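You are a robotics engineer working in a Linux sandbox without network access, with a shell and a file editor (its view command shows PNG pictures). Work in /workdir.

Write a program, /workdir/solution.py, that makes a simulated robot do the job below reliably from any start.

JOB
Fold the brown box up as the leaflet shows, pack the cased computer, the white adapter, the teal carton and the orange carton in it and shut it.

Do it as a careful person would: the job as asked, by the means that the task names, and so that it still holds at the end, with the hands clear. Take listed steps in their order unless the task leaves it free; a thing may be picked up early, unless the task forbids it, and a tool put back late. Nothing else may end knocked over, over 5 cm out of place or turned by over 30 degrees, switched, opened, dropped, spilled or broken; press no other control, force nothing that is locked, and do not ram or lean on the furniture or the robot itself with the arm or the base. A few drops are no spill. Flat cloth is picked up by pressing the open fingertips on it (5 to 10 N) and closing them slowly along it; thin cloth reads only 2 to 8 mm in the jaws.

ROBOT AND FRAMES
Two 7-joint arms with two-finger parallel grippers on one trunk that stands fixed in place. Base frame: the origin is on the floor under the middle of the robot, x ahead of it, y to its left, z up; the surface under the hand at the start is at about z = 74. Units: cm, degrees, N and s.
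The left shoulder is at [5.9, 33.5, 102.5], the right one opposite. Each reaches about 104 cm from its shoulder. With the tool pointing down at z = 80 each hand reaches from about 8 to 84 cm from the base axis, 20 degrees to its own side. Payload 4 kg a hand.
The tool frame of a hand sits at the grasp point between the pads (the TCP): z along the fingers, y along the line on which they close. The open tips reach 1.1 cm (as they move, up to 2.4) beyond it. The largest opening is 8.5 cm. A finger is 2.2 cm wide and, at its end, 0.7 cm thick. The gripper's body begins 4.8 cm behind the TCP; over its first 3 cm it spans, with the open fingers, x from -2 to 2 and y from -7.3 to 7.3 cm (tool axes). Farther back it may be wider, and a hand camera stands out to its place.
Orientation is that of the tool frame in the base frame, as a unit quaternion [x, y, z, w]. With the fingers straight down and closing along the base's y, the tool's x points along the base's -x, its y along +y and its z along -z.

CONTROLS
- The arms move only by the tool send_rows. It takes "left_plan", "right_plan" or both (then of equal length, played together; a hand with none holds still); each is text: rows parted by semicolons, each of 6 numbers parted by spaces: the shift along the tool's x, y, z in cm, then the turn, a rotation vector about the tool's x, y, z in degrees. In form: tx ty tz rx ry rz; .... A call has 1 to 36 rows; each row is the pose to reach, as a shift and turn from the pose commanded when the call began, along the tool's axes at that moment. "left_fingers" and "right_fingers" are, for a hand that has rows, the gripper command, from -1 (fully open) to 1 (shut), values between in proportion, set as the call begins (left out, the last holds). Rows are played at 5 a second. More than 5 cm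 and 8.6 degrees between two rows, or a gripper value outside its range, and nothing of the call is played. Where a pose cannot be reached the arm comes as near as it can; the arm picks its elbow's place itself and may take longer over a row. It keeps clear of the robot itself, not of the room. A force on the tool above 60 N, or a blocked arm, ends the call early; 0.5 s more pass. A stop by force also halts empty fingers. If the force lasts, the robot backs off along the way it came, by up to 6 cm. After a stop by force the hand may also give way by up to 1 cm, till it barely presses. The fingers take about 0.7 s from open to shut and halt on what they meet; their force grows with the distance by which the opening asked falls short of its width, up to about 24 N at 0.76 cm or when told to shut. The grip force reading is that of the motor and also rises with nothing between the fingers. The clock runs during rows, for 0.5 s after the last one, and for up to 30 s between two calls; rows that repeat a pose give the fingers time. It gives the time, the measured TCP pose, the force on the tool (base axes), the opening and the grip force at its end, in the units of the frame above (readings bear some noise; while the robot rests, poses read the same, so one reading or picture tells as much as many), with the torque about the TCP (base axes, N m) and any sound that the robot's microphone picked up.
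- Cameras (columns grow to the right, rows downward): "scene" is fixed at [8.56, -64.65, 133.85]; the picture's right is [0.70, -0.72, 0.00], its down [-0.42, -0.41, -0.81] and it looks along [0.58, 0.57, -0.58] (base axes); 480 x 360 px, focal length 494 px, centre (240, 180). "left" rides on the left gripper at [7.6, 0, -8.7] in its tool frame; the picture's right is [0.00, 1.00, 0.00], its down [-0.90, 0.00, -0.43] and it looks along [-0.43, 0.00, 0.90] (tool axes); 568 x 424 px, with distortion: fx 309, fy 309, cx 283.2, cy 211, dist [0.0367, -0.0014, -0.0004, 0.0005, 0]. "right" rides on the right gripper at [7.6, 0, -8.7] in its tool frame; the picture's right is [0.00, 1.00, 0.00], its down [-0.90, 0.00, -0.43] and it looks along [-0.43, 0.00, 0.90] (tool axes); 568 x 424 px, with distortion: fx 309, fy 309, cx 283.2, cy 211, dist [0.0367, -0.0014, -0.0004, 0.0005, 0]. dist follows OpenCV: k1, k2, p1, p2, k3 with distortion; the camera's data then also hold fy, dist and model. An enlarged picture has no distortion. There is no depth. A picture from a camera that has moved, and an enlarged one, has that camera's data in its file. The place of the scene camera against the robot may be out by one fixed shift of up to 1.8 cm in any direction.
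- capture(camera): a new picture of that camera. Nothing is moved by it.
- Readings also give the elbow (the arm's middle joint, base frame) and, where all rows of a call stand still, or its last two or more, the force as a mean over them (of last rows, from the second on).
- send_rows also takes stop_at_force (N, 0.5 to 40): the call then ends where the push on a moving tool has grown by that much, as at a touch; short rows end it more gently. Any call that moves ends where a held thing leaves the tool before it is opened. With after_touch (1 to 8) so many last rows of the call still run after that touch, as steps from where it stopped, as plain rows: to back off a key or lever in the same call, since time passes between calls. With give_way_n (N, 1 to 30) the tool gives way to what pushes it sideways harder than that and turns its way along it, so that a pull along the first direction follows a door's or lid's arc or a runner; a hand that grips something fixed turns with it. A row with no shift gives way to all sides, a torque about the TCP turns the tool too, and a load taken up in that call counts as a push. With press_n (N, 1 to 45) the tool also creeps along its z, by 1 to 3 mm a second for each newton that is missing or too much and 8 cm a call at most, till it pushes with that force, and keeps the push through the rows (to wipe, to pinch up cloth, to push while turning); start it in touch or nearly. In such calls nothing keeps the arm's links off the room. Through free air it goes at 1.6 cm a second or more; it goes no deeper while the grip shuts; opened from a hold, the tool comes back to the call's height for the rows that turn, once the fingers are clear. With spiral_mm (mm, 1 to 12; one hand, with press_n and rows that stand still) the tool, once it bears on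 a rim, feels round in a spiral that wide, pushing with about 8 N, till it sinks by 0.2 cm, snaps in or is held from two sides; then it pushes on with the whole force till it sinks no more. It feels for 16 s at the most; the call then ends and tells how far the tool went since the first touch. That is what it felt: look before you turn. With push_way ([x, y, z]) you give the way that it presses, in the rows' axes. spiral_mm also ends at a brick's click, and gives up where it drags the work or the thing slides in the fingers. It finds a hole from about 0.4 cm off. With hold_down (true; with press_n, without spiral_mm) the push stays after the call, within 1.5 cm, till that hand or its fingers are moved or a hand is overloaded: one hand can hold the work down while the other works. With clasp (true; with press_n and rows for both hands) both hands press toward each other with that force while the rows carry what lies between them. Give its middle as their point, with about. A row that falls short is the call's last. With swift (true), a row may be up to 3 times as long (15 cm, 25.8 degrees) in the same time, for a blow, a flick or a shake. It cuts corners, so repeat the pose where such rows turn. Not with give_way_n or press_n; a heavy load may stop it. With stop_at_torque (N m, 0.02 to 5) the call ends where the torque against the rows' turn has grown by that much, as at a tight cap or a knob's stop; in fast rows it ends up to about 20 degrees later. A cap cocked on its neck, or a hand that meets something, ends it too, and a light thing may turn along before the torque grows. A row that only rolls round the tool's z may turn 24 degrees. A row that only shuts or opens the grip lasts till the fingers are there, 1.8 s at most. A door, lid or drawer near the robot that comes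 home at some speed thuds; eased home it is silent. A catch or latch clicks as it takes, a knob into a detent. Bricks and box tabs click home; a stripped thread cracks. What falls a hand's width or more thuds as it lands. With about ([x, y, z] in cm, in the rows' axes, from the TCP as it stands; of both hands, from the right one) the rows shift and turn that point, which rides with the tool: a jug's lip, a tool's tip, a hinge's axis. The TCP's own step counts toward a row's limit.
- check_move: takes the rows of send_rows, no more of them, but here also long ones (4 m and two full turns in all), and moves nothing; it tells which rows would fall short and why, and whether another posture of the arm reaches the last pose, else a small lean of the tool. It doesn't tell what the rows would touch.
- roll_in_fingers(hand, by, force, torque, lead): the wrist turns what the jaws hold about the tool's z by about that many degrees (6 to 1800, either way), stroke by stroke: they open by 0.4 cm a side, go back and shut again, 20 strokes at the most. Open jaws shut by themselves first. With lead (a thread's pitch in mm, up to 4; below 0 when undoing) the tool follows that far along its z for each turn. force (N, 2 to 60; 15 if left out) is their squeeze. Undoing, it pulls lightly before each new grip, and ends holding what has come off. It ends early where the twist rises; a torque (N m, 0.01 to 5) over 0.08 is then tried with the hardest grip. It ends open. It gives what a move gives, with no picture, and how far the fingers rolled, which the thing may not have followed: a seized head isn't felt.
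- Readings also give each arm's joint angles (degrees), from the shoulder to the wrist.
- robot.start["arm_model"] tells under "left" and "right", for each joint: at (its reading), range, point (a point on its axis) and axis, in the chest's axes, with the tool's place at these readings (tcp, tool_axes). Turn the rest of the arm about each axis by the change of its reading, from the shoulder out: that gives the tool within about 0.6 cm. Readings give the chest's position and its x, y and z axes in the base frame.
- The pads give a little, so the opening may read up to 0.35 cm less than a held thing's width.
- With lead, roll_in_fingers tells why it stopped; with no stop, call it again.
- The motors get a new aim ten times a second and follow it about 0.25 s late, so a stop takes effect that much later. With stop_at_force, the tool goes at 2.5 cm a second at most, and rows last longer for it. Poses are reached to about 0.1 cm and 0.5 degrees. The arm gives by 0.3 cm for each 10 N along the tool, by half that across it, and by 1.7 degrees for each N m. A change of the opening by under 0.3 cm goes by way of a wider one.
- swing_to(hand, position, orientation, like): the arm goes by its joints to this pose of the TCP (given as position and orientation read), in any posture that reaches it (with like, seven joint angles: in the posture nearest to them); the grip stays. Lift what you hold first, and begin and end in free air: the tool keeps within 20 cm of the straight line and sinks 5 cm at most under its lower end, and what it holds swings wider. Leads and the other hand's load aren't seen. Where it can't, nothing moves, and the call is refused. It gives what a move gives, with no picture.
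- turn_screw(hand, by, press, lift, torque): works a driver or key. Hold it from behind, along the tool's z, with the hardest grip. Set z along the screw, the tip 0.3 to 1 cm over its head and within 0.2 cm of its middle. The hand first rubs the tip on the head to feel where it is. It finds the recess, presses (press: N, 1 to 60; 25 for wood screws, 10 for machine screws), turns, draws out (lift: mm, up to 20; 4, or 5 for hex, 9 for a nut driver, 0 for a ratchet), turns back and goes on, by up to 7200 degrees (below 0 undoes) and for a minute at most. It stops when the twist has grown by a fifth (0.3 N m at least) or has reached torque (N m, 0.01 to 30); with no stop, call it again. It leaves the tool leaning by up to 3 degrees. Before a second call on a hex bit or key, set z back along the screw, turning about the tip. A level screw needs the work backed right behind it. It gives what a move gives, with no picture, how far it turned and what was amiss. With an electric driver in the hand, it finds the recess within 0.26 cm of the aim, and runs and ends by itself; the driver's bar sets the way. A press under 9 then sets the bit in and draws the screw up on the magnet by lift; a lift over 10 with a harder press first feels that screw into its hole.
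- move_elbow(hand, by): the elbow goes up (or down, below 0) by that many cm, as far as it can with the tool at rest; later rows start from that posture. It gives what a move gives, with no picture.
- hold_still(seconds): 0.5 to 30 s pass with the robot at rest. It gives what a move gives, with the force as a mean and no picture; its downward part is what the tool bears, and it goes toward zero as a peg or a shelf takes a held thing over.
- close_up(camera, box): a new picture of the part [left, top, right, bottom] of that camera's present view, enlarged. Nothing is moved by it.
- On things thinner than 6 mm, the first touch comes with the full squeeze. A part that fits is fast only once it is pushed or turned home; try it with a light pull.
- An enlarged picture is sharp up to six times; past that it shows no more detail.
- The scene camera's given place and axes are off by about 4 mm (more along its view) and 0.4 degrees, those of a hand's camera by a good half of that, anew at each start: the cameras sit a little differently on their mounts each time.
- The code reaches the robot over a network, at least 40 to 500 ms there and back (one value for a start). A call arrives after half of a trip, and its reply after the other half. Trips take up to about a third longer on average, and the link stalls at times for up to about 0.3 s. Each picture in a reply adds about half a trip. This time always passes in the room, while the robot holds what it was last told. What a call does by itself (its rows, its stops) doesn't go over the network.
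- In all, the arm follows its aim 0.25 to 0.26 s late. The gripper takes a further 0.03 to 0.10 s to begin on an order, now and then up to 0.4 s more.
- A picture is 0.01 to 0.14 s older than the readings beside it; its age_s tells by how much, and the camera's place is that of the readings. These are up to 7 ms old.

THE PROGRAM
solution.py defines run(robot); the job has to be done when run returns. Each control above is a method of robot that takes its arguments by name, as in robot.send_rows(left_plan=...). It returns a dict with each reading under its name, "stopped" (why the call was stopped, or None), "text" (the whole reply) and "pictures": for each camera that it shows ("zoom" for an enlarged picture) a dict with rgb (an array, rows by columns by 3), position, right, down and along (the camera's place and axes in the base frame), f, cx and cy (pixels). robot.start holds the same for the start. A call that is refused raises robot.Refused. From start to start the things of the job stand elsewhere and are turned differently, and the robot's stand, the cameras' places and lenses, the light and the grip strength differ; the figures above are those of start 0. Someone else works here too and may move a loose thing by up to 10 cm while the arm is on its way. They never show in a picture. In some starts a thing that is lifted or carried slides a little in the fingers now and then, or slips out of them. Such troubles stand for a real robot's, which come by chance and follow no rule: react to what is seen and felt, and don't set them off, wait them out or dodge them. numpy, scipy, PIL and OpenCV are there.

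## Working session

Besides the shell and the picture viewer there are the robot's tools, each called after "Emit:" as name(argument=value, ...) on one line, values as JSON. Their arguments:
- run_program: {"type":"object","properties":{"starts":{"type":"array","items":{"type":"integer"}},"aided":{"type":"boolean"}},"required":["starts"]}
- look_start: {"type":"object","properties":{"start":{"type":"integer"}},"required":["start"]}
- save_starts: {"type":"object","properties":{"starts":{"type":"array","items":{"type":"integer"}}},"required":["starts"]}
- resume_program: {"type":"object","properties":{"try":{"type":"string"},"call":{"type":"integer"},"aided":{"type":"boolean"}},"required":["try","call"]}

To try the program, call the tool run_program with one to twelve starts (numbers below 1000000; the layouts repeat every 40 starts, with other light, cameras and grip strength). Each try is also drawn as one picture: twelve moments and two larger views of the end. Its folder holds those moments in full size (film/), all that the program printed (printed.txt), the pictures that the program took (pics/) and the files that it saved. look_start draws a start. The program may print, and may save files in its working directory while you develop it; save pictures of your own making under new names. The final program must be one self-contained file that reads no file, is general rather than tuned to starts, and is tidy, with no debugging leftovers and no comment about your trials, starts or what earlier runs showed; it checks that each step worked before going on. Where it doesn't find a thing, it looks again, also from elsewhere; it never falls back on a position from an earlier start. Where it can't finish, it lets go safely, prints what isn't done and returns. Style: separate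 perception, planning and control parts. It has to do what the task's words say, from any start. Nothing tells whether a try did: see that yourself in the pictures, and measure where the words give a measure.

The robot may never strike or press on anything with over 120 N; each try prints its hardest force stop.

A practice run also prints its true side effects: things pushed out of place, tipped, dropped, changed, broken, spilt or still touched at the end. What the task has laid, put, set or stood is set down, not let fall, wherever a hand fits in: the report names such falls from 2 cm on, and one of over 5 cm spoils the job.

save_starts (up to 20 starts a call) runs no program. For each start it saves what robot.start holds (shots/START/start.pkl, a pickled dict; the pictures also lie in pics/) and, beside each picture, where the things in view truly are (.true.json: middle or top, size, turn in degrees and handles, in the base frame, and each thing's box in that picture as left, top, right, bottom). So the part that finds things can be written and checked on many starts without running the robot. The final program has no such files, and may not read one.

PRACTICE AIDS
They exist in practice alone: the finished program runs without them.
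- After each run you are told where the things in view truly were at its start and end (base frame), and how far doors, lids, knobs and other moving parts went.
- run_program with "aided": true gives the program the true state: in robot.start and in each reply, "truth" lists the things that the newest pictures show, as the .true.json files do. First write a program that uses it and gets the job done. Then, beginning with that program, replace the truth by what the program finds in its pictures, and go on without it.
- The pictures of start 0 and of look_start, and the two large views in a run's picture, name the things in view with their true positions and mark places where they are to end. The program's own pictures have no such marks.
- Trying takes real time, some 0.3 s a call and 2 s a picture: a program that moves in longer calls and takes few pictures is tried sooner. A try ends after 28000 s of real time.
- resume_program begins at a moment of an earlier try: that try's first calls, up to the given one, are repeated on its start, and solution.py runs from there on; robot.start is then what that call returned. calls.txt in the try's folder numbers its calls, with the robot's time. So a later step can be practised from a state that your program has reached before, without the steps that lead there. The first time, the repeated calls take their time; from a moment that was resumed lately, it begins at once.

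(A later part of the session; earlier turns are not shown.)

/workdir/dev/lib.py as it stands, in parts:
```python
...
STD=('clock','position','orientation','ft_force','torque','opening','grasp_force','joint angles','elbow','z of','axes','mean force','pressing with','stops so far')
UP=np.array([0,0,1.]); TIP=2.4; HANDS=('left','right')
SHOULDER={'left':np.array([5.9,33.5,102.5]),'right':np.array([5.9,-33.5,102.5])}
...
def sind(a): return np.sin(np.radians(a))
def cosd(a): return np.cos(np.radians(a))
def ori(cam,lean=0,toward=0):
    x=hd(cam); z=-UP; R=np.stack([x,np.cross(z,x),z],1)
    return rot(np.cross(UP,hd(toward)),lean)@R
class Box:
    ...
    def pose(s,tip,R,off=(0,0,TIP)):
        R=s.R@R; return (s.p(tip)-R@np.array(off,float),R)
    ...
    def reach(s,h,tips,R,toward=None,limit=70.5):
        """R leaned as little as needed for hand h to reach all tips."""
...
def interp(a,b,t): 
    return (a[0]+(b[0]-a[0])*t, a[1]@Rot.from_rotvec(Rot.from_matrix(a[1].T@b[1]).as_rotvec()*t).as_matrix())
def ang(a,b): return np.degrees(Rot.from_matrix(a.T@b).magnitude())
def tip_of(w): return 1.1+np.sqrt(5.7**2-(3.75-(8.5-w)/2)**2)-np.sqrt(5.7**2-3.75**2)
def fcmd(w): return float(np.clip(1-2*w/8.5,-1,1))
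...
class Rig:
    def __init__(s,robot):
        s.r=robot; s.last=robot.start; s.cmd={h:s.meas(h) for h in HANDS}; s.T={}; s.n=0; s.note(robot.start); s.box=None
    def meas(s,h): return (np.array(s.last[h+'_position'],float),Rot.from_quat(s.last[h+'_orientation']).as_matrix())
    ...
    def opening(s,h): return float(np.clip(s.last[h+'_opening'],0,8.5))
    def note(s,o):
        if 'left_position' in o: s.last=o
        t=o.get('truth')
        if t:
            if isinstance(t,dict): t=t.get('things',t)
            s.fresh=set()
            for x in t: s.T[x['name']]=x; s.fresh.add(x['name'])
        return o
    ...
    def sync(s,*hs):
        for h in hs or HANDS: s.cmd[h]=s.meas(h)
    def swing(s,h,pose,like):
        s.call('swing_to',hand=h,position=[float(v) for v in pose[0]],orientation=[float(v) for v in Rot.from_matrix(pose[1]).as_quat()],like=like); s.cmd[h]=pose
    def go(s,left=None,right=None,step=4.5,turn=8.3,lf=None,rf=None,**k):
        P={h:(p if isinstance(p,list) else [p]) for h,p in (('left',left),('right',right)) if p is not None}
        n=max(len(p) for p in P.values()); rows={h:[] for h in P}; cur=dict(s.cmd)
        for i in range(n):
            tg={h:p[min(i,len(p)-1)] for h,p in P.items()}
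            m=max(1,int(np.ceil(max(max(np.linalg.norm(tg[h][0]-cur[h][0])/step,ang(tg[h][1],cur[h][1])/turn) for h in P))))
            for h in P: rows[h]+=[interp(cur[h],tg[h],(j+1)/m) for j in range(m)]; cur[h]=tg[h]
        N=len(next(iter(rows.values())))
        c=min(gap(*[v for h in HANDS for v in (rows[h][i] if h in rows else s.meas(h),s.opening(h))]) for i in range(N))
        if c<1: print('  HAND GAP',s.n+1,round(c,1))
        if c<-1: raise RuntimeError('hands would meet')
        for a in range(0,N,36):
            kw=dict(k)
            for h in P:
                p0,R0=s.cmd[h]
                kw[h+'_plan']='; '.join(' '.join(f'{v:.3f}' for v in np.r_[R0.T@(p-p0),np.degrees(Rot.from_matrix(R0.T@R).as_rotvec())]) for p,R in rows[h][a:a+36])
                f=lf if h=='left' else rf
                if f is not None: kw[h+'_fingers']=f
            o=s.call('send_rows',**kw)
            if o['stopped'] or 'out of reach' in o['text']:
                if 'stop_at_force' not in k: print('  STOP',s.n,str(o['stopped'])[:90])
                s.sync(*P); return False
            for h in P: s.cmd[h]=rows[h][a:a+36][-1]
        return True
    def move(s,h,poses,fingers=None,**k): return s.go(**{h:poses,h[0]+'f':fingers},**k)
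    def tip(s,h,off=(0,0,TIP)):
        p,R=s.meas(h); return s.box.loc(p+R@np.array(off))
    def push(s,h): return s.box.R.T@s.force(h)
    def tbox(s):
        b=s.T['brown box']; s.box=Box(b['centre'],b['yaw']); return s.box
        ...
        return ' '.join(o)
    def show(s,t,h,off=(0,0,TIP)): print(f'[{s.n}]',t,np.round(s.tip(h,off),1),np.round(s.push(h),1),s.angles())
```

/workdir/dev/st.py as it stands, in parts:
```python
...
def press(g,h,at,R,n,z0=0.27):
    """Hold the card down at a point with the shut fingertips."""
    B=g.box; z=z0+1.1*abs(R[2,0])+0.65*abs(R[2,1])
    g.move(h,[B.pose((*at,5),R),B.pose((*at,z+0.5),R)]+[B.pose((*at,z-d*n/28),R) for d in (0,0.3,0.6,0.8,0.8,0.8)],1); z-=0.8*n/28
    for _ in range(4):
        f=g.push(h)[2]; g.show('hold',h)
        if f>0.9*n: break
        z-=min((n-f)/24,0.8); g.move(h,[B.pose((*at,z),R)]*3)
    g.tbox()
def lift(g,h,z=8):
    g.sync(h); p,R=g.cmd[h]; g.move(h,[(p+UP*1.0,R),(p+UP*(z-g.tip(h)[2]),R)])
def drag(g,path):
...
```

Emit:
resume_program(try="runs/015_start11", call=2, aided=true)

```text
start 11: the program ran to its end; ended at 89 s after 41 calls; force stops 0; side effects: none; picture: runs/016_start11/film.png
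truly, at the start (base frame, cm): brown box middle [55.3, -17.2, 74.1], turned 174.0 degrees; cased computer middle [43.0, 9.2, 75.3], turned 68.0 degrees; brown box inside top [55.3, -17.4, 74.3], turned 174.0 degrees; white adapter middle [58.7, 18.8, 75.2], turned -29.0 degrees; teal carton middle [43.0, 20.7, 75.2], turned -31.0 degrees; orange carton middle [55.3, 5.0, 75.1], turned -87.0 degrees; brown box right side middle [43.6, -16.0, 74.1], turned to 0.0 degrees (shut 90.0, open 0.0); brown box inner wall middle [56.7, -3.1, 74.1], turned to 0.0 degrees (shut 90.0, open 0.0); brown box right back ear middle [42.7, -25.4, 74.1], turned to 0.0 degrees (shut 90.0, open 0.0); brown box right front ear middle [44.6, -6.4, 74.1], turned to 0.0 degrees (shut 90.0, open 0.0); brown box wall top middle [56.5, -5.4, 74.1], turned to -0.0 degrees (shut 90.0, open 0.0); brown box back wall middle [54.3, -26.6, 74.1], turned to -0.0 degrees (shut 90.0, open 0.0); brown box front wall middle [56.3, -7.8, 74.1], turned to -0.0 degrees (shut 90.0, open 0.0); brown box right lid wing middle [42.6, -34.7, 74.1], turned to 0.0 degrees (shut 90.0, open 0.0); brown box lid middle [53.4, -35.5, 74.1], turned to 0.0 degrees (shut 90.0, open 0.0); white spacer middle [58.2, 47.0, 75.1], turned -90.0 degrees
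truly, at the end (base frame, cm): brown box middle [54.9, -27.9, 74.2], turned 174.0 degrees; cased computer middle [43.0, 9.2, 75.3], turned 68.0 degrees; brown box inside top [54.9, -28.1, 74.3], turned 174.0 degrees; white adapter middle [58.7, 18.8, 75.2], turned -29.0 degrees; teal carton middle [43.0, 20.7, 75.2], turned -31.0 degrees; orange carton middle [55.3, 5.0, 75.1], turned -87.0 degrees; brown box left side middle [66.6, -29.1, 74.2], turned to 0.0 degrees (shut 90.0, open 0.0); brown box inner wall middle [56.4, -13.8, 74.2], turned to 0.0 degrees (shut 90.0, open 0.0); brown box wall top middle [56.1, -16.1, 74.1], turned to -0.0 degrees (shut 90.0, open 0.0); brown box front wall middle [55.9, -18.5, 74.2], turned to -0.0 degrees (shut 90.0, open 0.0); brown box left back ear middle [65.6, -38.4, 74.2], turned to 0.1 degrees (shut 90.0, open 0.0); brown box left front ear middle [67.5, -19.5, 74.2], turned to 0.0 degrees (shut 90.0, open 0.0); brown box right front ear middle [44.3, -17.1, 74.2], turned to 0.0 degrees (shut 90.0, open 0.0); brown box back wall middle [54.0, -37.3, 74.1], turned to -0.0 degrees (shut 90.0, open 0.0); brown box left lid wing middle [63.7, -47.6, 74.2], turned to 0.2 degrees (shut 90.0, open 0.0); brown box right side middle [43.3, -26.7, 74.2], turned to 0.0 degrees (shut 90.0, open 0.0)
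truly, parts that move: brown box right side turns from 90 (shut) to 0 (open) degrees: 0 at the start, 0 to 0.1 on the way, 0 at the end; brown box inner wall turns from 90 (shut) to 0 (open) degrees: 0 at the start, 0 to 0 on the way, 0 at the end; brown box right back ear turns from 90 (shut) to 0 (open) degrees: 0 at the start, 0 to 0.1 on the way, 0.1 at the end; brown box right front ear turns from 90 (shut) to 0 (open) degrees: 0 at the start, 0 to 0 on the way, 0 at the end; brown box wall top turns from 90 (shut) to 0 (open) degrees: -0 at the start, -0 to -0 on the way, -0 at the end; brown box back wall turns from 90 (shut) to 0 (open) degrees: -0 at the start, -0.1 to -0 on the way, -0 at the end; brown box front wall turns from 90 (shut) to 0 (open) degrees: -0 at the start, -0 to -0 on the way, -0 at the end; brown box right lid wing turns from 90 (shut) to 0 (open) degrees: 0 at the start, 0 to 0.2 on the way, 0.2 at the end
[3] hold [-0.2 -1.9  0.8] [ 3.4 -4.3 14.4] box[55.3, -17.2, 74.1] 174.0 t0
[4] hold [-0.2 -1.8  0.8] [ 5.1 -5.1 23.1] 
[5] hold [-0.2 -1.8  0.7] [ 8.5 -7.9 31.5] 
[6] hold [-0.3 -1.8  0.7] [10.1 -9.2 36. ] box[55.3, -17.3, 74.1] 174.0 t0
shut vert z 0.18 [ 0.08 -4.62  8.7 ] mu 0.53 [1.01 0.91 2.5 ] box[55.3, -17.9, 74.1] 174.0 t0
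shut x8 z 0.34 [ 0.09 -3.71  7.2 ] mu 0.52 [ 0.24  0.63 -0.2 ] box[55.3, -19.6, 74.2] 174.0 t0
shut x25 z 0.67 [ 0.34 -3.28  8.3 ] mu 0.4 [-1.08  0.69  0.3 ] box[55.4, -21.5, 74.2] 174.0 t0
shut y8 z 0.24 [ 1.03 -2.1   7.7 ] mu 0.3 [ 0.53 -0.25 -0.6 ] box[55.3, -23.6, 74.1] 174.0 t0
open vert z 0.29 [ 0.65 -3.35  8.7 ] mu 0.39 [ 0.11 -0.09 -0.2 ] box[55.3, -25.5, 74.1] 174.0 t0
open x20 z 0.64 [ 0.59 -1.75  6.  ] mu 0.31 [-0.01  1.   -0.4 ] box[55.1, -27.7, 74.1] 174.0 t0
[32] push [13.7  0.7 -0.1] [ 7.1 -1.6 11.4] box[55.1, -27.8, 74.2] 174.0 t0
[32]   holder [  0.6 -12.4   0.8] [ 1.6 -0.4  0.1] 
[33]  a5 [13.2  0.8  0.2] [ 0.6 -0.5 -0.2] box[55.6, -27.9, 74.2] 174.0 t0
[34]  a10 [13.2  0.8  0.5] [ 0.3 -0.1  0. ] 
[35] rel [14.7  0.7  6.9] [-0.4 -0.4  0.3] 
[37] push [-13.5   0.7  -0. ] [-1.6  0.2  5.6] box[55.5, -27.9, 74.2] 174.0 t0
[37]   holder [  1.1 -12.4   0.8] [0.1 0.2 0.1] 
[38]  a5 [-13.1   0.9  -0. ] [0.2 1.2 0.6] box[55.0, -27.9, 74.2] 174.0 t0
[39]  a10 [-13.1   0.8   0.5] [-0.7  0.4  0. ] box[54.9, -27.9, 74.2] 174.0 t0
[40] rel [-14.5   0.7   6.5] [-0.   0.1 -1.8]
```

```bash
cd /workdir && python3 - <<'EOF'
s=open('dev/lib.py').read()
s=s.replace("        n=max(len(p) for p in P.values()); rows=","        for h in s.holding: P.setdefault(h,[s.cmd[h]])\n        n=max(len(p) for p in P.values()); rows=")
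s=s.replace("s.note(robot.start); s.box=None","s.note(robot.start); s.box=None; s.holding=set()").replace("TIP=2.4;","TIP=2.33;")
s=s.replace("def tip_of(w): return 1.1+np.sqrt(5.7**2-(3.75-(8.5-w)/2)**2)-np.sqrt(5.7**2-3.75**2)","def tip_of(w): return 1.1+0.89*(np.sqrt(5.7**2-(3.75-(8.5-w)/2)**2)-np.sqrt(5.7**2-3.75**2))")
s=s.replace("def show(s,t,h,off=(0,0,TIP)): print(f'[{s.n}]',t,np.round(s.tip(h,off),1)","def show(s,t,h,off=(0,0,TIP)): print(f'[{s.n}]',t,np.round(s.tip(h,off),2)")
open('dev/lib.py','w').write(s)
s=open('dev/st.py').read()
s=s.replace("g.move(h,[B.pose((*at,z),R)]*3)\n    g.tbox()","g.move(h,[B.pose((*at,z),R)]*3)\n    g.holding.add(h); g.tbox()")
s=s.replace("    g.sync(h); p,R=g.cmd[h]; g.move(h,[(p+UP*1.0,R),(p+UP*(z-g.tip(h)[2]),R)])","    g.holding.discard(h); p,R=g.meas(h); g.move(h,[interp(g.cmd[h],(p,R),0.5),(p,R),(p+UP*0.7,R),(p+UP*(z-g.tip(h)[2]),R)])")
open('dev/st.py','w').write(s)
EOF
cat > dev/e.py <<'EOF'
def test(g,h,H,U,L,R,force,w,sink):
    H=np.array(H,float); U=np.array(U,float); V=np.cross(UP,U); B=g.box
    off=np.array([0,np.sign(R[:,1]@U)*w/2,tip_of(w)]) if w else np.array([-1.1*np.sign(R[:,0]@U),0,TIP])
    def at(u,z,v=0): return B.pose(H+U*u+UP*z+V*v,R,off)
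    u=L-force/18
    g.move(h,[at(L+1,7),at(L+1,1),at(L+1,0.2),at(L+0.8,-sink),at(L,-sink),at((L+u)/2,-sink),at(u,-sink),at(u,-sink)],fcmd(w)); g.show('push',h,off); g.show('  holder','left')
    for z in (0.1,0.25,0.4,0.4,0.6,0.6,0.9):
        g.move(h,[at(u,z)]); g.show(f' z{z}',h,off)
        if g.push(h)@U<1.5: break
    g.move(h,[at(L+1,z),at(L+1,7)]); g.show('rel',h,off)
def run(robot):
    g=Rig(robot); B=g.tbox()
    RL=g.box.reach('left',[(0,-2,0)],ori(-90,28,-90))
    g.move('right',g.box.pose((12,8,8),ori(90)))
    press(g,'left',(0,-2),RL,35); B=g.box
    test(g,'right',(9.65,0.5,0),(1,0,0),4.12,ori(90,4,0),12,6.5,0.05)
    g.tbox(); g.move('right',[g.box.pose((x,10,8),ori(90)) for x in (12,-12)])
    test(g,'right',(-9.65,0.5,0),(-1,0,0),4.12,ori(90,4,180),12,6.5,0.2)
    lift(g,'left')
EOF
sed -i 's/if abs(a-s.seen.get(v,0))>1.4: o.append(f.{v}{a:.0f}.)/if abs(a-s.seen.get(v,0))>0.7: o.append(f"{v}{a:.0f}")/' dev/lib.py; python3 -c "
exec(open('dev/lib.py').read()); print(tip_of(0),tip_of(6.5),tip_of(3))"
cat dev/lib.py dev/st.py dev/e.py > solution.py
```

```text
2.33291826402704 1.7230163134671224 2.2737931717140922
```

Emit:
resume_program(try="runs/015_start11", call=2, aided=true)

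```text
start 11: the program ran to its end; ended at 56 s after 25 calls; force stops 0; side effects: none; picture: runs/017_start11/film.png
truly, at the start (base frame, cm): brown box middle [55.3, -17.2, 74.1], turned 174.0 degrees; cased computer middle [43.0, 9.2, 75.3], turned 68.0 degrees; brown box inside top [55.3, -17.4, 74.3], turned 174.0 degrees; white adapter middle [58.7, 18.8, 75.2], turned -29.0 degrees; teal carton middle [43.0, 20.7, 75.2], turned -31.0 degrees; orange carton middle [55.3, 5.0, 75.1], turned -87.0 degrees; brown box right side middle [43.6, -16.0, 74.1], turned to 0.0 degrees (shut 90.0, open 0.0); brown box inner wall middle [56.7, -3.1, 74.1], turned to 0.0 degrees (shut 90.0, open 0.0); brown box right back ear middle [42.7, -25.4, 74.1], turned to 0.0 degrees (shut 90.0, open 0.0); brown box right front ear middle [44.6, -6.4, 74.1], turned to 0.0 degrees (shut 90.0, open 0.0); brown box wall top middle [56.5, -5.4, 74.1], turned to -0.0 degrees (shut 90.0, open 0.0); brown box back wall middle [54.3, -26.6, 74.1], turned to -0.0 degrees (shut 90.0, open 0.0); brown box front wall middle [56.3, -7.8, 74.1], turned to -0.0 degrees (shut 90.0, open 0.0); brown box right lid wing middle [42.6, -34.7, 74.1], turned to 0.0 degrees (shut 90.0, open 0.0); brown box lid middle [53.4, -35.5, 74.1], turned to 0.0 degrees (shut 90.0, open 0.0); white spacer middle [58.2, 47.0, 75.1], turned -90.0 degrees
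truly, at the end (base frame, cm): brown box middle [55.7, -17.5, 74.1], turned 174.0 degrees; cased computer middle [43.0, 9.2, 75.3], turned 68.0 degrees; brown box inside top [55.7, -17.7, 74.3], turned 174.0 degrees; white adapter middle [58.7, 18.8, 75.2], turned -29.0 degrees; teal carton middle [43.0, 20.7, 75.2], turned -31.0 degrees; orange carton middle [55.3, 5.0, 75.1], turned -87.0 degrees; brown box left side middle [67.4, -18.7, 74.2], turned to 0.0 degrees (shut 90.0, open 0.0); brown box front wall middle [56.7, -8.1, 74.2], turned to 0.0 degrees (shut 90.0, open 0.0); brown box left back ear middle [66.3, -28.1, 74.2], turned to 0.1 degrees (shut 90.0, open 0.0); brown box left front ear middle [68.4, -9.2, 74.2], turned to 0.0 degrees (shut 90.0, open 0.0); brown box wall top middle [57.0, -5.7, 74.2], turned to -0.0 degrees (shut 90.0, open 0.0); brown box inner wall middle [57.2, -3.4, 74.2], turned to -0.0 degrees (shut 90.0, open 0.0); brown box right side middle [44.1, -16.3, 74.2], turned to 0.4 degrees (shut 90.0, open 0.0); brown box back wall middle [54.7, -26.9, 74.2], turned to 0.0 degrees (shut 90.0, open 0.0); brown box right front ear middle [45.1, -6.7, 74.2], turned to 0.0 degrees (shut 90.0, open 0.0); brown box right back ear middle [43.1, -25.6, 74.2], turned to 0.1 degrees (shut 90.0, open 0.0)
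truly, parts that move: brown box right side turns from 90 (shut) to 0 (open) degrees: 0 at the start, 0 to 6 on the way, 0.4 at the end; brown box inner wall turns from 90 (shut) to 0 (open) degrees: 0 at the start, 0 to 0 on the way, -0 at the end; brown box right back ear turns from 90 (shut) to 0 (open) degrees: 0 at the start, 0 to 0.1 on the way, 0.1 at the end; brown box right front ear turns from 90 (shut) to 0 (open) degrees: 0 at the start, 0 to 0 on the way, 0 at the end; brown box wall top turns from 90 (shut) to 0 (open) degrees: -0 at the start, -0 to -0 on the way, -0 at the end; brown box back wall turns from 90 (shut) to 0 (open) degrees: -0 at the start, -0 to 0.1 on the way, 0 at the end; brown box front wall turns from 90 (shut) to 0 (open) degrees: -0 at the start, -0 to -0 on the way, 0 at the end; brown box right lid wing turns from 90 (shut) to 0 (open) degrees: 0 at the start, 0 to 0 on the way, 0 at the end
[2] hold [-0.15 -1.78  0.82] [ 4.4 -1.9 13.3] box[55.3, -17.2, 74.1] 174.0 t0
[3] hold [-0.24 -1.73  0.83] [ 6.9 -5.1 24.1] box[55.3, -17.3, 74.1] 174.0 t0
[4] hold [-0.25 -1.72  0.82] [ 9.3 -7.2 30.9] box[55.4, -17.3, 74.1] 174.0 t0
[5] hold [-0.26 -1.72  0.83] [ 9.8 -7.6 32.3] 
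[6] push [13.43  0.41  0.04] [6.7 1.2 3.4] box[55.6, -17.4, 74.1] 174.0 t0
[6]   holder [-0.39 -1.72  0.8 ] [ 6.2 -5.3 30.5] 
[7]  z0.1 [13.38  0.44  0.05] [ 5.5  2.  -0.2] 
[8]  z0.25 [13.38  0.47  0.22] [5.5 0.7 0.3] RS2 box[55.7, -17.4, 74.1] 174.0 t0
[9]  z0.4 [13.37  0.45  0.36] [ 4.6  1.1 -1.1] RS4
[10]  z0.4 [13.36  0.46  0.37] [ 4.2  1.  -1.1] 
[11]  z0.6 [13.33  0.48  0.49] [ 3.9  0.8 -1.8] RS6
[12]  z0.6 [13.33  0.48  0.49] [ 4.1  1.  -1.4] 
[13]  z0.9 [13.    0.45  0.95] [-0.9 -0.1  0. ] RS0 box[55.7, -17.5, 74.1] 174.0 t0
[14] rel [14.8   0.4   6.92] [-0.2 -0.   0. ] 
[16] push [-13.65   0.25   0.07] [-7.2  0.   0.3] 
[16]   holder [-0.22 -1.82  0.81] [ 5.5 -4.3 30.2] 
[17]  z0.1 [-13.62   0.29   0.28] [-6.1 -0.6 -1.3] LS3
[18]  z0.25 [-13.6    0.28   0.44] [-6.4 -1.  -1.8] LS6
[19]  z0.4 [-13.61   0.3    0.51] [-5.5 -1.1 -1.1] LS6
[20]  z0.4 [-13.61   0.3    0.51] [-6.2 -1.2 -1.1] 
[21]  z0.6 [-13.57   0.3    0.67] [-6.2 -0.7 -2.2] LS9
[22]  z0.6 [-13.57   0.3    0.67] [-6.2 -1.4 -1.5] 
[23]  z0.9 [-13.52   0.34   0.92] [-6.3 -0.5 -3.6] LS11
[24] rel [-14.84   0.31   7.13] [ 0.7  0.6 -1.4] LS0
```

```bash
cd /workdir && cat > dev/st.py <<'EOF'
LIKE={'left':[-8,21,-27,90,10,71,-21],'right':[-6,34,-43,82,23,73,-39]}
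WORLD=Box((0,0),180)
def home(g):
    for h,y in (('left',20),('right',-22)):
        g.swing(h,WORLD.pose((-45,-y,30),ori(180,20,0)),LIKE[h])
def press(g,h,at,R,n,z0=0.27):
    """Hold the card down at a point with the shut fingertips."""
    B=g.box; c=np.array([*at,z0+1.1*abs(R[2,0])+0.65*abs(R[2,1])])
    g.move(h,[B.pose(c+UP*z,R) for z in (5,0.5,0,-0.3,-0.5,-0.5,-0.5)],1)
    for want in (0.65*n,n,n,n):
        f=g.push(h)
        if f[2]>0.9*n and np.hypot(*f[:2])<4: break
        c=c+np.clip((f-UP*want)/(16,16,22),-0.9,0.9); g.move(h,[B.pose(c-UP*0.5,R)]*3)
    g.holding.add(h); g.tbox(); g.show('hold',h)
def lift(g,h,z=8):
    g.holding.discard(h); p,R=g.meas(h); g.move(h,[interp(g.cmd[h],(p,R),0.5),(p,R),(p+UP*0.7,R),(p+UP*(z-g.tip(h)[2]),R)])
def pad(R,U,w):
    """The middle of the lower edge of the pad that lies toward U, in the tool frame."""
    return np.array([0,np.sign(R[:,1]@np.array(U,float))*w/2,tip_of(w)])
def carry(g,path,w=6.5):
    B=g.box; U={'left':np.array([0,-1.,0]),'right':np.array([0,1.,0])}; E={'left':16.2,'right':28.58}; O={}
    for h in HANDS:
        R=ori(180,4,90*U[h][1]); O[h]=max((F.reach(h,[U[h]*(E[h]-2)],R,0) for F in [B]+path),key=lambda Q:ang(Q,R))
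    def at(F,h,u,z): return F.pose(U[h]*(E[h]+u)+UP*(z+1.1*abs(O[h][2,0])),O[h],pad(O[h],U[h],w))
    g.go(**{h:[at(B,h,*v) for v in ((0.8,8),(0.8,1),(0.8,0.3),(0.7,0.08),(0.2,0.08),(-0.25,0.08),(-0.25,0.08))] for h in HANDS},lf=fcmd(w),rf=fcmd(w))
    for h in HANDS: g.show('squeeze',h,pad(O[h],U[h],w))
    fs=[]; A=B
    for F in path:
        dy=(F.yaw-A.yaw+180)%360-180; n=int(np.ceil(max(np.linalg.norm(F.o-A.o)/1.2,abs(dy)/2.5)))
        fs+=[Box(A.o+(F.o-A.o)*t,A.yaw+dy*t) for t in np.arange(1,n+1)/n]; A=F
    g.go(**{h:[at(F,h,-0.25,0.08) for F in fs] for h in HANDS}); g.box=A
    for h in HANDS: g.show('carried',h,pad(O[h],U[h],w))
    g.go(**{h:[at(A,h,*v) for v in ((0.2,0.08),(0.7,0.3),(0.8,8))] for h in HANDS}); g.tbox()
def scoop(g,h,H,U,L,R,force,sink=0.12,top=45,w=6.5):
    """Catch the edge of a flat flap on a pad and carry it up; gives the path maker."""
    H=np.array(H,float); U=np.array(U,float); off=pad(R,U,w); V=np.cross(UP,U); B=g.box; z0=1.1*abs(R[2,0])
    def at(u,z,v=0): return B.pose(H+U*u+UP*(z+z0)+V*v,R,off)
    u=L-force/19
    g.move(h,[at(L+1,7),at(L+1,1),at(L+1,0.2),at(L+0.8,-sink),at(L+0.1,-sink),at((L+u)/2,-sink),at(u,-sink),at(u,-sink),at(u,-sink)],fcmd(w))
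    for _ in range(3):
        f=g.push(h)@U; g.show('push',h,off)
        if f>0.85*force: break
        u-=min((force-f)/12,0.8); g.move(h,[at(u,-sink)]*3)
    edge=(g.tip(h,off)-H)@U; squeeze=edge-u; H+=U*(edge-L)
    g.move(h,[at(L*cosd(a)-squeeze*min(1,1.3-a/75),0.95*L*sind(a)-sink) for a in np.arange(5,top+1,5)]); g.show('scoop',h,off)
    return at,off
def arc(r,a): return (r*cosd(a)+0.135*sind(a),0.135+r*sind(a)-0.135*cosd(a))
def side(g,s):
    R=ori(90,4,90-90*s)
    g.move('right',g.box.pose((11.5*s,6,8),R))
    at,off=scoop(g,'right',(9.65*s,0.5,0),(s,0,0),4.12,R,17,0.35 if s>0 else 0.12)
    g.move('right',[at(u,2.75,s*v) for u,v in ((1.8,0.4),(1.2,1),(0.6,1.8),(0.1,2.5))]+[at(*arc(3,a),s*3) for a in (100,110,120,128,134,138,138)]); g.show('over','right',off)
    g.move('right',[g.cmd['right']]*33); g.show('dwell','right',off)
    g.move('right',[at(*arc(3.3,110),3*s),at(1.5,4,3*s),at(2,8,3*s)]); g.show('rel','right',off); g.tbox()
def ear(g,s,f,th=76,top=160,dwell=3):
    B=g.box; h='right'; R=B.reach(h,[(12*s,10*f,2)],ori(90))
    U=np.array([s*cosd(th),0,sind(th)]); N=np.array([-s*sind(th),0,cosd(th)]); Y=np.array([0,f,0.]); H=np.array([9.65*s,7.1*f,0.135])
    def at(e,v=3.2,u=2.6,z=2.0):
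        d=cosd(e)*Y+sind(e)*N; n=sind(e)*Y-cosd(e)*N
        c=H+u*U+v*d+n*(0.135+0.75*abs(n[0])+1.1*abs(n[1])); return B.pose((c[0],c[1],z),R)
    g.move(h,[at(-20,z=6.5),at(-20)]+[at(e) for e in (0,15,30,45,60,75,90,90)],1); g.show('ear90',h)
    g.move(h,[at(e) for e in np.linspace(105,top,5)]+[at(top)]*int(dwell*5)); g.show('ear top',h)
    g.move(h,[at(top-25),at(top-50,z=4),at(top-50,z=6.5)]); g.show('ear rel',h); g.tbox()
def front(g):
    h='left'; R=g.box.reach(h,[(0,-14,0),(0,-4,7)],ori(180,4,-90),0)
    at,off=scoop(g,h,(0,-7.4,0),(0,-1,0),8.8,R,11,top=50)
    g.move(h,[at(u,6.3) for u in (4,3,2,1,0,-0.8,-1.5)]+[at(-1.5,6.3)]*10); g.show('wall up',h,off)
    g.move(h,[at(1,6.5),at(5,7),at(5,12)]); g.show('rel',h,off); g.tbox()
def roll(g,w=2.8):
    h='left'; B=g.box; R=B.reach(h,[(0,-6,2)],ori(180),0); off=pad(R,(0,1,0),w); z0=1.1*abs(R[2,0])
    def at(y,z): return B.pose((0,y,z+z0),R,off)
    g.move(h,[at(-14.5,12),at(-14.5,6.8)],fcmd(w))
    yi=-7.55-0.15+w
    for y,z in ((-11,6.8),(-8.5,6.8),(-7,6.8),(-6,6.3),(yi,5.5),(yi,4.6),(yi,3.8),(yi,3),(yi,2),(yi,1)):
        g.move(h,at(y,z),step=0.6); g.show('roll',h,off)
    p=B.pose((0,-7.05,0.9+z0),R)
    g.move(h,[g.cmd[h]]*2,fcmd(2.0)); g.show('shut',h); print(g.opening(h))
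    g.move(h,[p]*3,fcmd(1.3)); g.show('shut',h); print(g.opening(h))
    g.move(h,[p]*4,1); g.show('shut',h); print(g.opening(h))
    g.move(h,[p]*3,fcmd(3)); lift(g,h,9); g.show('rel',h)
EOF
cat > dev/e.py <<'EOF'
def run(robot):
    g=Rig(robot); B=g.tbox(); far=B.o[0]>60
    home(g); B=g.tbox()
    carry(g,[Box((60.5,-29) if far else (45.5,-23),180)])
    RL=g.box.reach('left',[(0,-2,0)],ori(-90,32,-90))
    g.go(right=g.box.pose((11.5,8,8),ori(90)),left=g.box.pose((0,-1.5,6),RL),lf=1)
    press(g,'left',(0,-1.5),RL,38)
    side(g,1)
    g.move('right',[g.box.pose((x,y,8),ori(90)) for x,y in ((8,6),(-8,6))])
    side(g,-1)
    lift(g,'left'); press(g,'left',(0,-14),RL,22)
    for s,f in ((-1,1),(1,1),(1,-1),(-1,-1)): ear(g,s,f)
    lift(g,'left'); RR=ori(180,28,90)
    g.go(left=g.box.pose((0,-15,9),ori(180)),right=g.box.pose((0,4,8),RR))
    press(g,'right',(0,4),RR,32)
    front(g); roll(g); lift(g,'right')
    print(g.last['left_joint angles'],g.last['right_joint angles'],g.last['clock'])
EOF
sed -i 's/s.seen.get(v,0))>0.7/s.seen.get(v,0))>1.4/; s/def show(s,t,h,off=(0,0,TIP)): print(f.\[{s.n}\].,t,np.round(s.tip(h,off),2)/def show(s,t,h,off=(0,0,TIP)): print(f"[{s.n}]",t,np.round(s.tip(h,off),1)/' dev/lib.py
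cat dev/lib.py dev/st.py dev/e.py > solution.py
```

```text
(no output)
```

Emit:
run_program(starts=[27,36], aided=true)

```text
start 27: the program ran to its end; ended at 168 s after 72 calls; force stops 0; side effects: none; picture: runs/018_start27/film.png
truly, at the start (base frame, cm): brown box middle [50.8, -18.1, 74.1], turned 177.0 degrees; cased computer middle [45.3, 10.6, 75.3], turned 16.0 degrees; brown box inside top [50.8, -18.3, 74.3], turned 177.0 degrees; white adapter middle [73.0, 17.8, 75.2], turned 124.0 degrees; teal carton middle [61.2, 8.2, 75.2], turned 102.0 degrees; orange carton middle [51.7, 2.2, 75.1], turned 65.0 degrees; brown box back wall middle [50.3, -27.6, 74.1], turned to -0.0 degrees (shut 90.0, open 0.0); brown box right back ear middle [38.6, -26.9, 74.1], turned to 0.0 degrees (shut 90.0, open 0.0); brown box lid middle [49.8, -36.5, 74.1], turned to 0.0 degrees (shut 90.0, open 0.0); brown box right side middle [39.1, -17.5, 74.1], turned to 0.0 degrees (shut 90.0, open 0.0); brown box right lid wing middle [39.0, -36.2, 74.1], turned to 0.0 degrees (shut 90.0, open 0.0); brown box left back ear middle [62.0, -28.2, 74.1], turned to 0.0 degrees (shut 90.0, open 0.0); brown box left side middle [62.5, -18.8, 74.1], turned to 0.0 degrees (shut 90.0, open 0.0); brown box left lid wing middle [60.5, -37.4, 74.1], turned to 0.0 degrees (shut 90.0, open 0.0); brown box front wall middle [51.4, -8.7, 74.1], turned to -0.0 degrees (shut 90.0, open 0.0); brown box lid flap middle [49.3, -45.0, 74.1], turned to 0.0 degrees (shut 90.0, open 0.0)
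truly, at the end (base frame, cm): brown box middle [45.0, -21.3, 74.1], turned -176.0 degrees; cased computer middle [45.3, 10.6, 75.3], turned 16.0 degrees; brown box inside top [45.1, -21.5, 74.3], turned -176.0 degrees; white adapter middle [73.0, 17.8, 75.2], turned 124.0 degrees; teal carton middle [61.2, 8.2, 75.2], turned 102.0 degrees; orange carton middle [53.1, 2.4, 76.3], turned 56.0 degrees; brown box back wall middle [45.7, -30.8, 74.2], turned to 0.0 degrees (shut 90.0, open 0.0); brown box front wall middle [44.4, -11.9, 74.1], turned to -0.0 degrees (shut 90.0, open 0.0); brown box wall top middle [44.3, -9.5, 74.2], turned to 2.1 degrees (shut 90.0, open 0.0); brown box inner wall middle [44.1, -7.1, 74.2], turned to -1.4 degrees (shut 90.0, open 0.0); brown box left back ear middle [57.3, -29.9, 74.2], turned to 0.1 degrees (shut 90.0, open 0.0); brown box right back ear middle [34.0, -31.5, 74.2], turned to 0.1 degrees (shut 90.0, open 0.0); brown box left side middle [56.7, -20.5, 74.2], turned to 0.7 degrees (shut 90.0, open 0.0); brown box right side middle [33.4, -22.1, 74.2], turned to 0.9 degrees (shut 90.0, open 0.0); brown box left front ear middle [56.1, -10.9, 74.2], turned to 0.0 degrees (shut 90.0, open 0.0); brown box right front ear middle [32.7, -12.5, 74.2], turned to -0.0 degrees (shut 90.0, open 0.0)
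truly, parts that move: brown box back wall turns from 90 (shut) to 0 (open) degrees: -0 at the start, -0 to 0.2 on the way, 0 at the end; brown box right back ear turns from 90 (shut) to 0 (open) degrees: 0 at the start, 0 to 0.1 on the way, 0.1 at the end; brown box lid turns from 90 (shut) to 0 (open) degrees: 0 at the start, -0.1 to 0 on the way, -0.1 at the end; brown box right side turns from 90 (shut) to 0 (open) degrees: 0 at the start, 0 to 1.3 on the way, 0.9 at the end; brown box right lid wing turns from 90 (shut) to 0 (open) degrees: 0 at the start, 0 to 0 on the way, 0 at the end; brown box left back ear turns from 90 (shut) to 0 (open) degrees: 0 at the start, 0 to 0.1 on the way, 0.1 at the end; brown box left side turns from 90 (shut) to 0 (open) degrees: 0 at the start, 0 to 0.8 on the way, 0.7 at the end; brown box left lid wing turns from 90 (shut) to 0 (open) degrees: 0 at the start, 0 to 0 on the way, 0 at the end
-177.0 t0
  STOP 16 stopped in row 4 (right hand): the held thing left the tool; the commanded pose is now the
[16] scoop [13.2  0.7  0. ] [-0.1 -0.1 -0.3] box[48.0, -20.9, 74.1] -177.0 t0
[17] over [7.1 3.5 2.2] [-0.3  0.2 -0.6] box[48.3, -21.0, 74.1] -176.0 t0
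[18] dwell [7.1 3.5 2.2] [ 0.1  0.1 -0.1] 
[19] rel [11.5  3.5  7.8] [0.3 0.1 0.5] 
[22] push [-13.1   0.5   0. ] [-4.5  0.2  2.6] box[47.7, -21.1, 74.1] -176.0 t0
[23] push [-12.4   0.5   0. ] [-4.9  0.3  1.9] box[47.0, -21.1, 74.1] -176.0 t0
[24] push [-11.5   0.5   0. ] [-4.5  0.5  2.6] box[46.1, -21.2, 74.1] -176.0 t0
[26] scoop [-9.3  0.5  2.6] [ 0.1 -1.1  0.7] box[45.0, -21.3, 74.1] -176.0 t0
[27] over [-4.4  3.4  2.1] [0.3 0.4 0.2] 
[28] dwell [-4.4  3.4  2.1] [0.1 0.1 0.1] 
[29] rel [-8.6  3.5  8.1] [0.4 0.8 0.4] 
[33] hold [ -0.  -13.9   0.9] [ 0.7 -1.2 19.9] box[45.1, -21.3, 74.2] -176.0 t0
[34] ear90 [-7.   8.3  1.9] [ 0.  -0.9 -0.1] 
[35] ear top [-8.   4.5  1.9] [0.  0.1 0. ] 
[36] ear rel [-6.9  7.2  6.5] [ 0.1 -0.8  0.4] 
[37] ear90 [7.2 8.3 2. ] [-0.6  0.5 -0.1] 
[38] ear top [8.2 4.5 2. ] [ 0.1  0.  -0. ] 
[39] ear rel [7.  7.5 6.6] [ 0.7 -0.3 -0.5] 
[40] ear90 [ 7.3 -8.2  2. ] [-0.4 -0.3  1.1] 
[41] ear top [ 8.3 -4.4  2. ] [-0.  -0.1 -0.2] 
[42] ear rel [ 7.  -7.3  6.4] [-0.2  0.3  0. ] 
[43] ear90 [-7.1 -8.4  1.9] [-0.3  0.8 -0.6] 
[44] ear top [-8.  -4.4  2. ] [-0.   0.  -0.1] 
[45] ear rel [-6.8 -7.4  6.4] [0.4 0.5 0. ] 
[50] hold [-0.1  3.9  0.4] [ 0.5  2.1 31.1] box[45.1, -21.3, 74.1] -176.0 t0
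[51] push [  0. -16.   0.] [ 0.7 -6.5  5.6] 
[52] push [  0.  -15.9  -0. ] [  2.4 -11.7   7.9] 
[53] scoop [  0.1 -12.3   6.2] [ 0.8 -0.3  0.1] WT2 IW-2
  HAND GAP 54 -0.0
[54] wall up [ 0.  -5.6  6.2] [ 1.1 -2.6  2.2] 
[55] rel [ -0.1 -12.   11.9] [ 1.2 -0.7 -0.2] 
[57] roll [  0.1 -10.9   6.6] [ 0.2 -0.2 -0.4] 
[58] roll [ 0.1 -8.5  6.7] [-0.7 -0.8  0.1] 
[59] roll [ 0.1 -7.   6.6] [-1.3  0.7  0.2] 
[60] roll [ 0.  -5.9  6.2] [ 1.   0.3 -0.3] 
[61] roll [-0.  -4.8  5.3] [-0.2  1.1 -0.3] 
[62] roll [ 0.  -4.9  4.5] [-0.  -0.4 -0.2] 
[63] roll [-0.  -4.8  3.7] [0.1 0.7 0.6] 
[64] roll [-0.  -4.9  2.9] [0.8 0.3 0.3] 
[65] roll [-0.  -4.8  1.9] [0.2 1.3 0.8] 
[66] roll [-0.1 -4.9  0.9] [1.2 0.  0.8] 
[67] shut [-0.  -6.2  0.9] [-0.3 -0.1 -0. ] 
2.02
[68] shut [-0.  -7.   0.8] [ 0.3 -0.4  0.2] 
1.28
[69] shut [-0.  -7.1  0.9] [ 0.   0.1 -0.1] 
0.0
[71] rel [-0.1 -7.1  9.1] [ 0.1  0.3 -0.5] 
[36.0, 55.1, -33.9, 62.9, 29.4, 69.8, -72.2] [-49.7, 53.1, -62.8, 110.6, 25.6, 42.9, -15.8] 167.4

start 36: the program ran to its end; ended at 190 s after 77 calls; force stops 0; side effects: none; picture: runs/018_start36/film.png
truly, at the start (base frame, cm): brown box middle [65.1, -24.5, 74.1], turned -159.0 degrees; cased computer middle [68.8, 8.2, 75.3], turned -158.0 degrees; brown box inside top [65.2, -24.6, 74.3], turned -159.0 degrees; white adapter middle [56.5, 14.4, 75.2], turned -108.0 degrees; teal carton middle [78.9, -3.5, 75.2], turned 66.0 degrees; orange carton middle [69.4, -2.2, 75.1], turned 103.0 degrees; brown box right side middle [54.2, -28.7, 74.1], turned to 0.0 degrees (shut 90.0, open 0.0); brown box right front ear middle [50.7, -19.7, 74.1], turned to 0.0 degrees (shut 90.0, open 0.0); brown box right back ear middle [57.6, -37.5, 74.1], turned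 to 0.0 degrees (shut 90.0, open 0.0); brown box inner wall middle [60.0, -11.2, 74.1], turned to 0.0 degrees (shut 90.0, open 0.0); brown box wall top middle [60.9, -13.4, 74.1], turned to -0.0 degrees (shut 90.0, open 0.0); brown box right lid wing middle [61.8, -45.8, 74.1], turned to 0.0 degrees (shut 90.0, open 0.0); brown box front wall middle [61.7, -15.6, 74.1], turned to -0.0 degrees (shut 90.0, open 0.0); brown box back wall middle [68.5, -33.3, 74.1], turned to -0.0 degrees (shut 90.0, open 0.0); brown box left front ear middle [72.6, -11.3, 74.1], turned to 0.0 degrees (shut 90.0, open 0.0); brown box lid middle [71.7, -41.7, 74.1], turned to 0.0 degrees (shut 90.0, open 0.0)
truly, at the end (base frame, cm): brown box middle [64.2, -28.0, 74.1], turned -173.0 degrees; cased computer middle [68.8, 8.2, 75.3], turned -158.0 degrees; brown box inside top [64.3, -28.1, 74.3], turned -173.0 degrees; white adapter middle [56.5, 14.4, 75.2], turned -108.0 degrees; teal carton middle [78.9, -3.5, 75.2], turned 66.0 degrees; orange carton middle [69.4, -2.2, 75.1], turned 103.0 degrees; brown box back wall middle [65.4, -37.4, 74.2], turned to 0.0 degrees (shut 90.0, open 0.0); brown box front wall middle [63.1, -18.5, 74.2], turned to 0.9 degrees (shut 90.0, open 0.0); brown box wall top middle [62.8, -16.2, 74.2], turned to -0.5 degrees (shut 90.0, open 0.0); brown box inner wall middle [62.5, -13.9, 74.2], turned to -0.5 degrees (shut 90.0, open 0.0); brown box right front ear middle [51.4, -19.8, 74.2], turned to 0.1 degrees (shut 90.0, open 0.0); brown box left back ear middle [77.0, -35.8, 74.2], turned to 0.6 degrees (shut 90.0, open 0.0); brown box right back ear middle [53.8, -38.7, 74.2], turned to 0.5 degrees (shut 90.0, open 0.0); brown box left side middle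 [75.9, -26.5, 74.2], turned to 0.1 degrees (shut 90.0, open 0.0); brown box right side middle [52.6, -29.4, 74.2], turned to 1.0 degrees (shut 90.0, open 0.0); brown box lid middle [66.5, -46.2, 74.2], turned to 0.0 degrees (shut 90.0, open 0.0)
truly, parts that move: brown box right side turns from 90 (shut) to 0 (open) degrees: 0 at the start, 0 to 1.2 on the way, 1 at the end; brown box right front ear turns from 90 (shut) to 0 (open) degrees: 0 at the start, 0 to 0.1 on the way, 0.1 at the end; brown box right back ear turns from 90 (shut) to 0 (open) degrees: 0 at the start, 0 to 0.6 on the way, 0.5 at the end; brown box inner wall turns from 90 (shut) to 0 (open) degrees: 0 at the start, -0.5 to 0.1 on the way, -0.5 at the end; brown box wall top turns from 90 (shut) to 0 (open) degrees: -0 at the start, -0.5 to -0 on the way, -0.5 at the end; brown box right lid wing turns from 90 (shut) to 0 (open) degrees: 0 at the start, 0 to 0.1 on the way, 0 at the end; brown box front wall turns from 90 (shut) to 0 (open) degrees: -0 at the start, -0.1 to 0.9 on the way, 0.9 at the end; brown box back wall turns from 90 (shut) to 0 (open) degrees: -0 at the start, -0 to 0.2 on the way, 0 at the end
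ght hand out of reach, approached as far as the arm can: row 2 (row 2: joint 4 at its end (1 is at the shoulder); short by 1.9 cm and 1.0 degrees)
  STOP 23 None
[23] push [-14.3   2.3   7.5] [-0.6  0.3  1.1] 
[24] push [-12.3   0.7   0.3] [-1.   1.1  4.8] 
[25] push [-11.6   0.6   0.3] [-1.8 -0.1  4.5] box[64.9, -27.8, 74.1] -173.0 t0
[27] scoop [-9.5  0.5  2.7] [ 1.2 -0.4  0.9] box[64.3, -27.8, 74.1] -173.0 t0
[28] over [-4.6  3.5  2.2] [ 0.2 -0.7  0.2] 
[29] dwell [-4.6  3.5  2.2] [ 0.  -0.  -0.1] 
[30] rel [-8.6  3.3  7.8] [-0.7  0.5 -1.3] 
[36] hold [ -0.1 -14.1   0.9] [ 0.7 -0.1 20. ] box[64.3, -27.9, 74.2] -173.0 t0
  lean right 3 -9
[37] ear90 [-7.2  8.3  2. ] [ 0.1 -0.5 -0.1] 
[38] ear top [-8.1  4.5  1.9] [-0.1 -0.  -0.1] 
[39] ear rel [-6.9  7.3  6.4] [ 0.3  0.9 -0.5] 
[40] ear90 [7.1 8.2 1.9] [ 0.2 -0.5 -0.2] 
[41] ear top [8.1 4.4 1.9] [ 0.  0. -0.] 
[42] ear rel [6.8 7.1 6.5] [-0.6 -0.8  0.3] 
[43] ear90 [ 7.1 -8.4  2. ] [-0.4 -1.1  0.2] 
[44] ear top [ 8.  -4.6  1.9] [ 0.1 -0.1  0. ] 
[45] ear rel [ 6.9 -7.5  6.6] [-0.1 -0.3  0. ] 
  lean right 2 7
[46] ear90 [-7.3 -8.4  2.1] [-0.8  0.3 -1. ] 
[47] ear top [-8.2 -4.5  2. ] [-0.1  0.   0. ] 
[48] ear rel [-7.  -7.4  6.5] [-0.4 -0.3 -1. ] 
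  MSG 50 left hand out of reach, approached as far as the arm can: row 12 (row 12: joint 4 at its end (1 is at the shoulder); short by 0.3 cm and 8.0 degrees)
  STOP 50 None
[55] hold [-0.1  4.   0.4] [ 1.1 -0.4 31.6] box[64.3, -27.9, 74.1] -173.0 t0
  lean left 32 0
[56] push [ -0.1 -16.1   0.6] [ 1.  -5.2  1.2] 
[57] push [ -0.2 -16.    0.6] [  3.  -10.4   2.9] 
[58] scoop [ -0.1 -12.3   7. ] [ 0.1 -0.6 -0.6] 
  HAND GAP 59 0.1
[59] wall up [-0.1 -5.6  7.1] [-0. -0.  0.] 
[60] rel [ -0.2 -12.2  12.8] [-0.1 -0.7 -0.8] 
  lean left 31 0
[62] roll [ -0.  -10.9   7.4] [ 0.5 -0.4 -1.5] 
[63] roll [-0.1 -8.5  7.4] [-1.   0.3  1.7] 
[64] roll [-0.1 -7.1  7.4] [-0.7 -0.7 -0.2] 
[65] roll [-0.1 -6.   7. ] [ 0.3 -0.2 -0.9] 
[66] roll [-0.1 -5.   6.2] [ 0.2 -0.4 -0.6] 
[67] roll [-0.2 -4.9  5.2] [0.5 0.5 0.9] 
[68] roll [-0.1 -4.8  4.5] [-0.2 -0.4 -0.2] 
[69] roll [-0.1 -4.9  3.6] [ 0.2 -0.7  0.5] 
[70] roll [-0.1 -4.8  2.6] [-0.6  0.3  0.2] 
[71] roll [-0.1 -4.8  1.6] [-0.8  0.1  0.1] 
[72] shut [-0.2 -6.2  1.6] [-0.2  0.1  0. ] 
2.02
[73] shut [-0.1 -7.   1.5] [-0.1 -0.   0.2] 
1.31
[74] shut [-0.1 -7.   1.5] [0.2 0.  0.1] 
0.01
[76] rel [-0.1 -7.2  9.2] [-0.1  0.  -1.1] 
[51.9, 66.2, -6.5, 38.5, 36.7, 63.4, -74.3] [-33.0, 64.0, -46.9, 62.4, 13.6, 70.0, 6.2] 190.1
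```

```bash
cd /workdir; head -17 runs/018_start27/printed.txt | cut -c1-230; echo; head -22 runs/018_start36/printed.txt | cut -c1-230; ls runs/018_start27/film
```

```text
[3] squeeze [  0.1 -15.7   0.6] [ 4.2  1.5 10.6] box[50.8, -18.0, 74.2] 177.0 t0
[3] squeeze [ 0.1 28.4  0.2] [-0.3  1.1  1.4] 
[4] carried [ -0.2 -16.    0.3] [-2.  -1.4  5.7] box[47.6, -21.1, 74.2] -177.0 t0
[4] carried [-0.  28.3  0.1] [-0.7 -0.   0.9] 
[11] hold [ 0.  -1.4  0.9] [ 1.3 -1.  35.7] box[47.5, -20.9, 74.1] -177.0 t0
[13] push [13.6  0.5 -0.3] [12.2 -2.   3.7] 
[14] push [13.5  0.6 -0.4] [14.1 -1.8  4.8] box[47.7, -21.0, 74.1] -177.0 t0
[15] push [13.3  0.7 -0.3] [15.5 -0.6  3.3] box[47.8, -21.0, 74.1] -177.0 t0
  STOP 16 stopped in row 4 (right hand): the held thing left the tool; the commanded pose is now the
[16] scoop [13.2  0.7  0. ] [-0.1 -0.1 -0.3] box[48.0, -20.9, 74.1] -177.0 t0
[17] over [7.1 3.5 2.2] [-0.3  0.2 -0.6] box[48.3, -21.0, 74.1] -176.0 t0
[18] dwell [7.1 3.5 2.2] [ 0.1  0.1 -0.1] 
[19] rel [11.5  3.5  7.8] [0.3 0.1 0.5] 
[22] push [-13.1   0.5   0. ] [-4.5  0.2  2.6] box[47.7, -21.1, 74.1] -176.0 t0
[23] push [-12.4   0.5   0. ] [-4.9  0.3  1.9] box[47.0, -21.1, 74.1] -176.0 t0
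[24] push [-11.5   0.5   0. ] [-4.5  0.5  2.6] box[46.1, -21.2, 74.1] -176.0 t0
[26] scoop [-9.3  0.5  2.6] [ 0.1 -1.1  0.7] box[45.0, -21.3, 74.1] -176.0 t0

  lean left 3 0
  lean right 4 0
[3] squeeze [  0.  -16.1   0.1] [ 0.  -1.6 -0.3] box[65.1, -24.5, 74.2] -159.0 t0
[3] squeeze [ 0.  28.5  0.2] [0.2 3.5 0.7] 
[4] carried [ -0.  -16.    0.4] [ 1.1 -0.6  5.8] box[62.5, -28.0, 74.2] -173.0 t0
[4] carried [ 0.1 28.1  0.4] [-0.1 -0.8  1.9] 
[11] hold [ 0.  -1.4  0.9] [ 2.3 -2.  31.8] box[62.5, -27.9, 74.1] -173.0 t0
[13] push [13.6  0.5 -0.3] [12.  -0.2  5.4] 
  STOP 14 stopped in row 3 (left hand): the arm was blocked; the commanded pose is now the measured 
[14] push [13.3  0.6 -0.2] [12.2  0.5  6.3] box[63.0, -27.8, 74.1] -172.0 t0
  STOP 15 stopped in row 3 (right hand): the held thing left the tool; the commanded pose is now the
[15] push [12.6  0.5 -0.2] [8.  0.5 6.6] box[63.7, -27.7, 74.1] -173.0 t0
[17] scoop [10.5  0.6  2.4] [-0.7  0.7 -0.2] box[65.3, -27.8, 74.1] -173.0 t0
[18] over [6.3 3.4 2.1] [-0.6 -0.   0.8] 
[19] dwell [6.3 3.5 2.1] [ 0.1  0.  -0. ] 
[20] rel [10.5  3.4  8. ] [ 0.4  0.2 -0.4] 
  MSG 22 right hand out of reach, approached as far as the arm can: row 1 (row 1: joint 4 at its end (1 is at the shoulder); short by 0.7 cm and 1.0 degrees)
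  STOP 22 None
  MSG 23 right hand out of reach, approached as far as the arm can: row 2 (row 2: joint 4 at its end (1 is at the shoulder); short by 1.9 cm and 1.0 degrees)
  STOP 23 None
[23] push [-14.3   2.3   7.5] [-0.6  0.3  1.1] 
[24] push [-12.3   0.7   0.3] [-1.   1.1  4.8] 
00_0s.png
01_19s.png
02_31s.png
03_44s.png
04_62s.png
05_79s.png
06_89s.png
07_103s.png
08_122s.png
09_139s.png
10_154s.png
11_168s.png
```

```bash
cd /workdir && cat > dev/e.py <<'EOF'
def test(g,h,H,U,L,R,force,w,sink,zs):
    H=np.array(H,float); U=np.array(U,float); V=np.cross(UP,U); B=g.box; off=pad(R,U,w)
    def at(u,z,v=0): return B.pose(H+U*u+UP*z+V*v,R,off)
    u=L-force/13
    g.move(h,[at(L+1,7),at(L+1,1),at(L+1,0.2),at(L+0.8,-sink),at(L,-sink),at((L+u)/2,-sink),at(u,-sink),at(u,-sink)],fcmd(w)); g.show('push',h,off)
    for z in zs:
        g.move(h,[at(u-L+np.sqrt(L*L-z*z),z)]); g.show(f' z{z}',h,off); print('     ',[g.T['brown box '+k]['now'] if 'brown box '+k in g.fresh else None for k in ('front wall','wall top','inner wall')])
        if g.push(h)@U<1.5: break
    g.move(h,[at(L+1,z),at(L+1,7)]); g.show('rel',h,off)
def run(robot):
    g=Rig(robot); B=g.tbox(); RR=ori(180,28,90)
    g.go(left=g.box.pose((0,-15,9),ori(180)),right=g.box.pose((0,4,8),RR),rf=1)
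    press(g,'right',(0,4),RR,26)
    test(g,'left',(0,-7.4,0),(0,-1,0),8.8,ori(180,4,-90),10,6.5,0.05,(0.1,0.25,0.5,0.8,1.2,1.7,2.3,3,4,5))
    lift(g,'right')
EOF
cat dev/lib.py dev/st.py dev/e.py > solution.py
```

```text
(no output)
```

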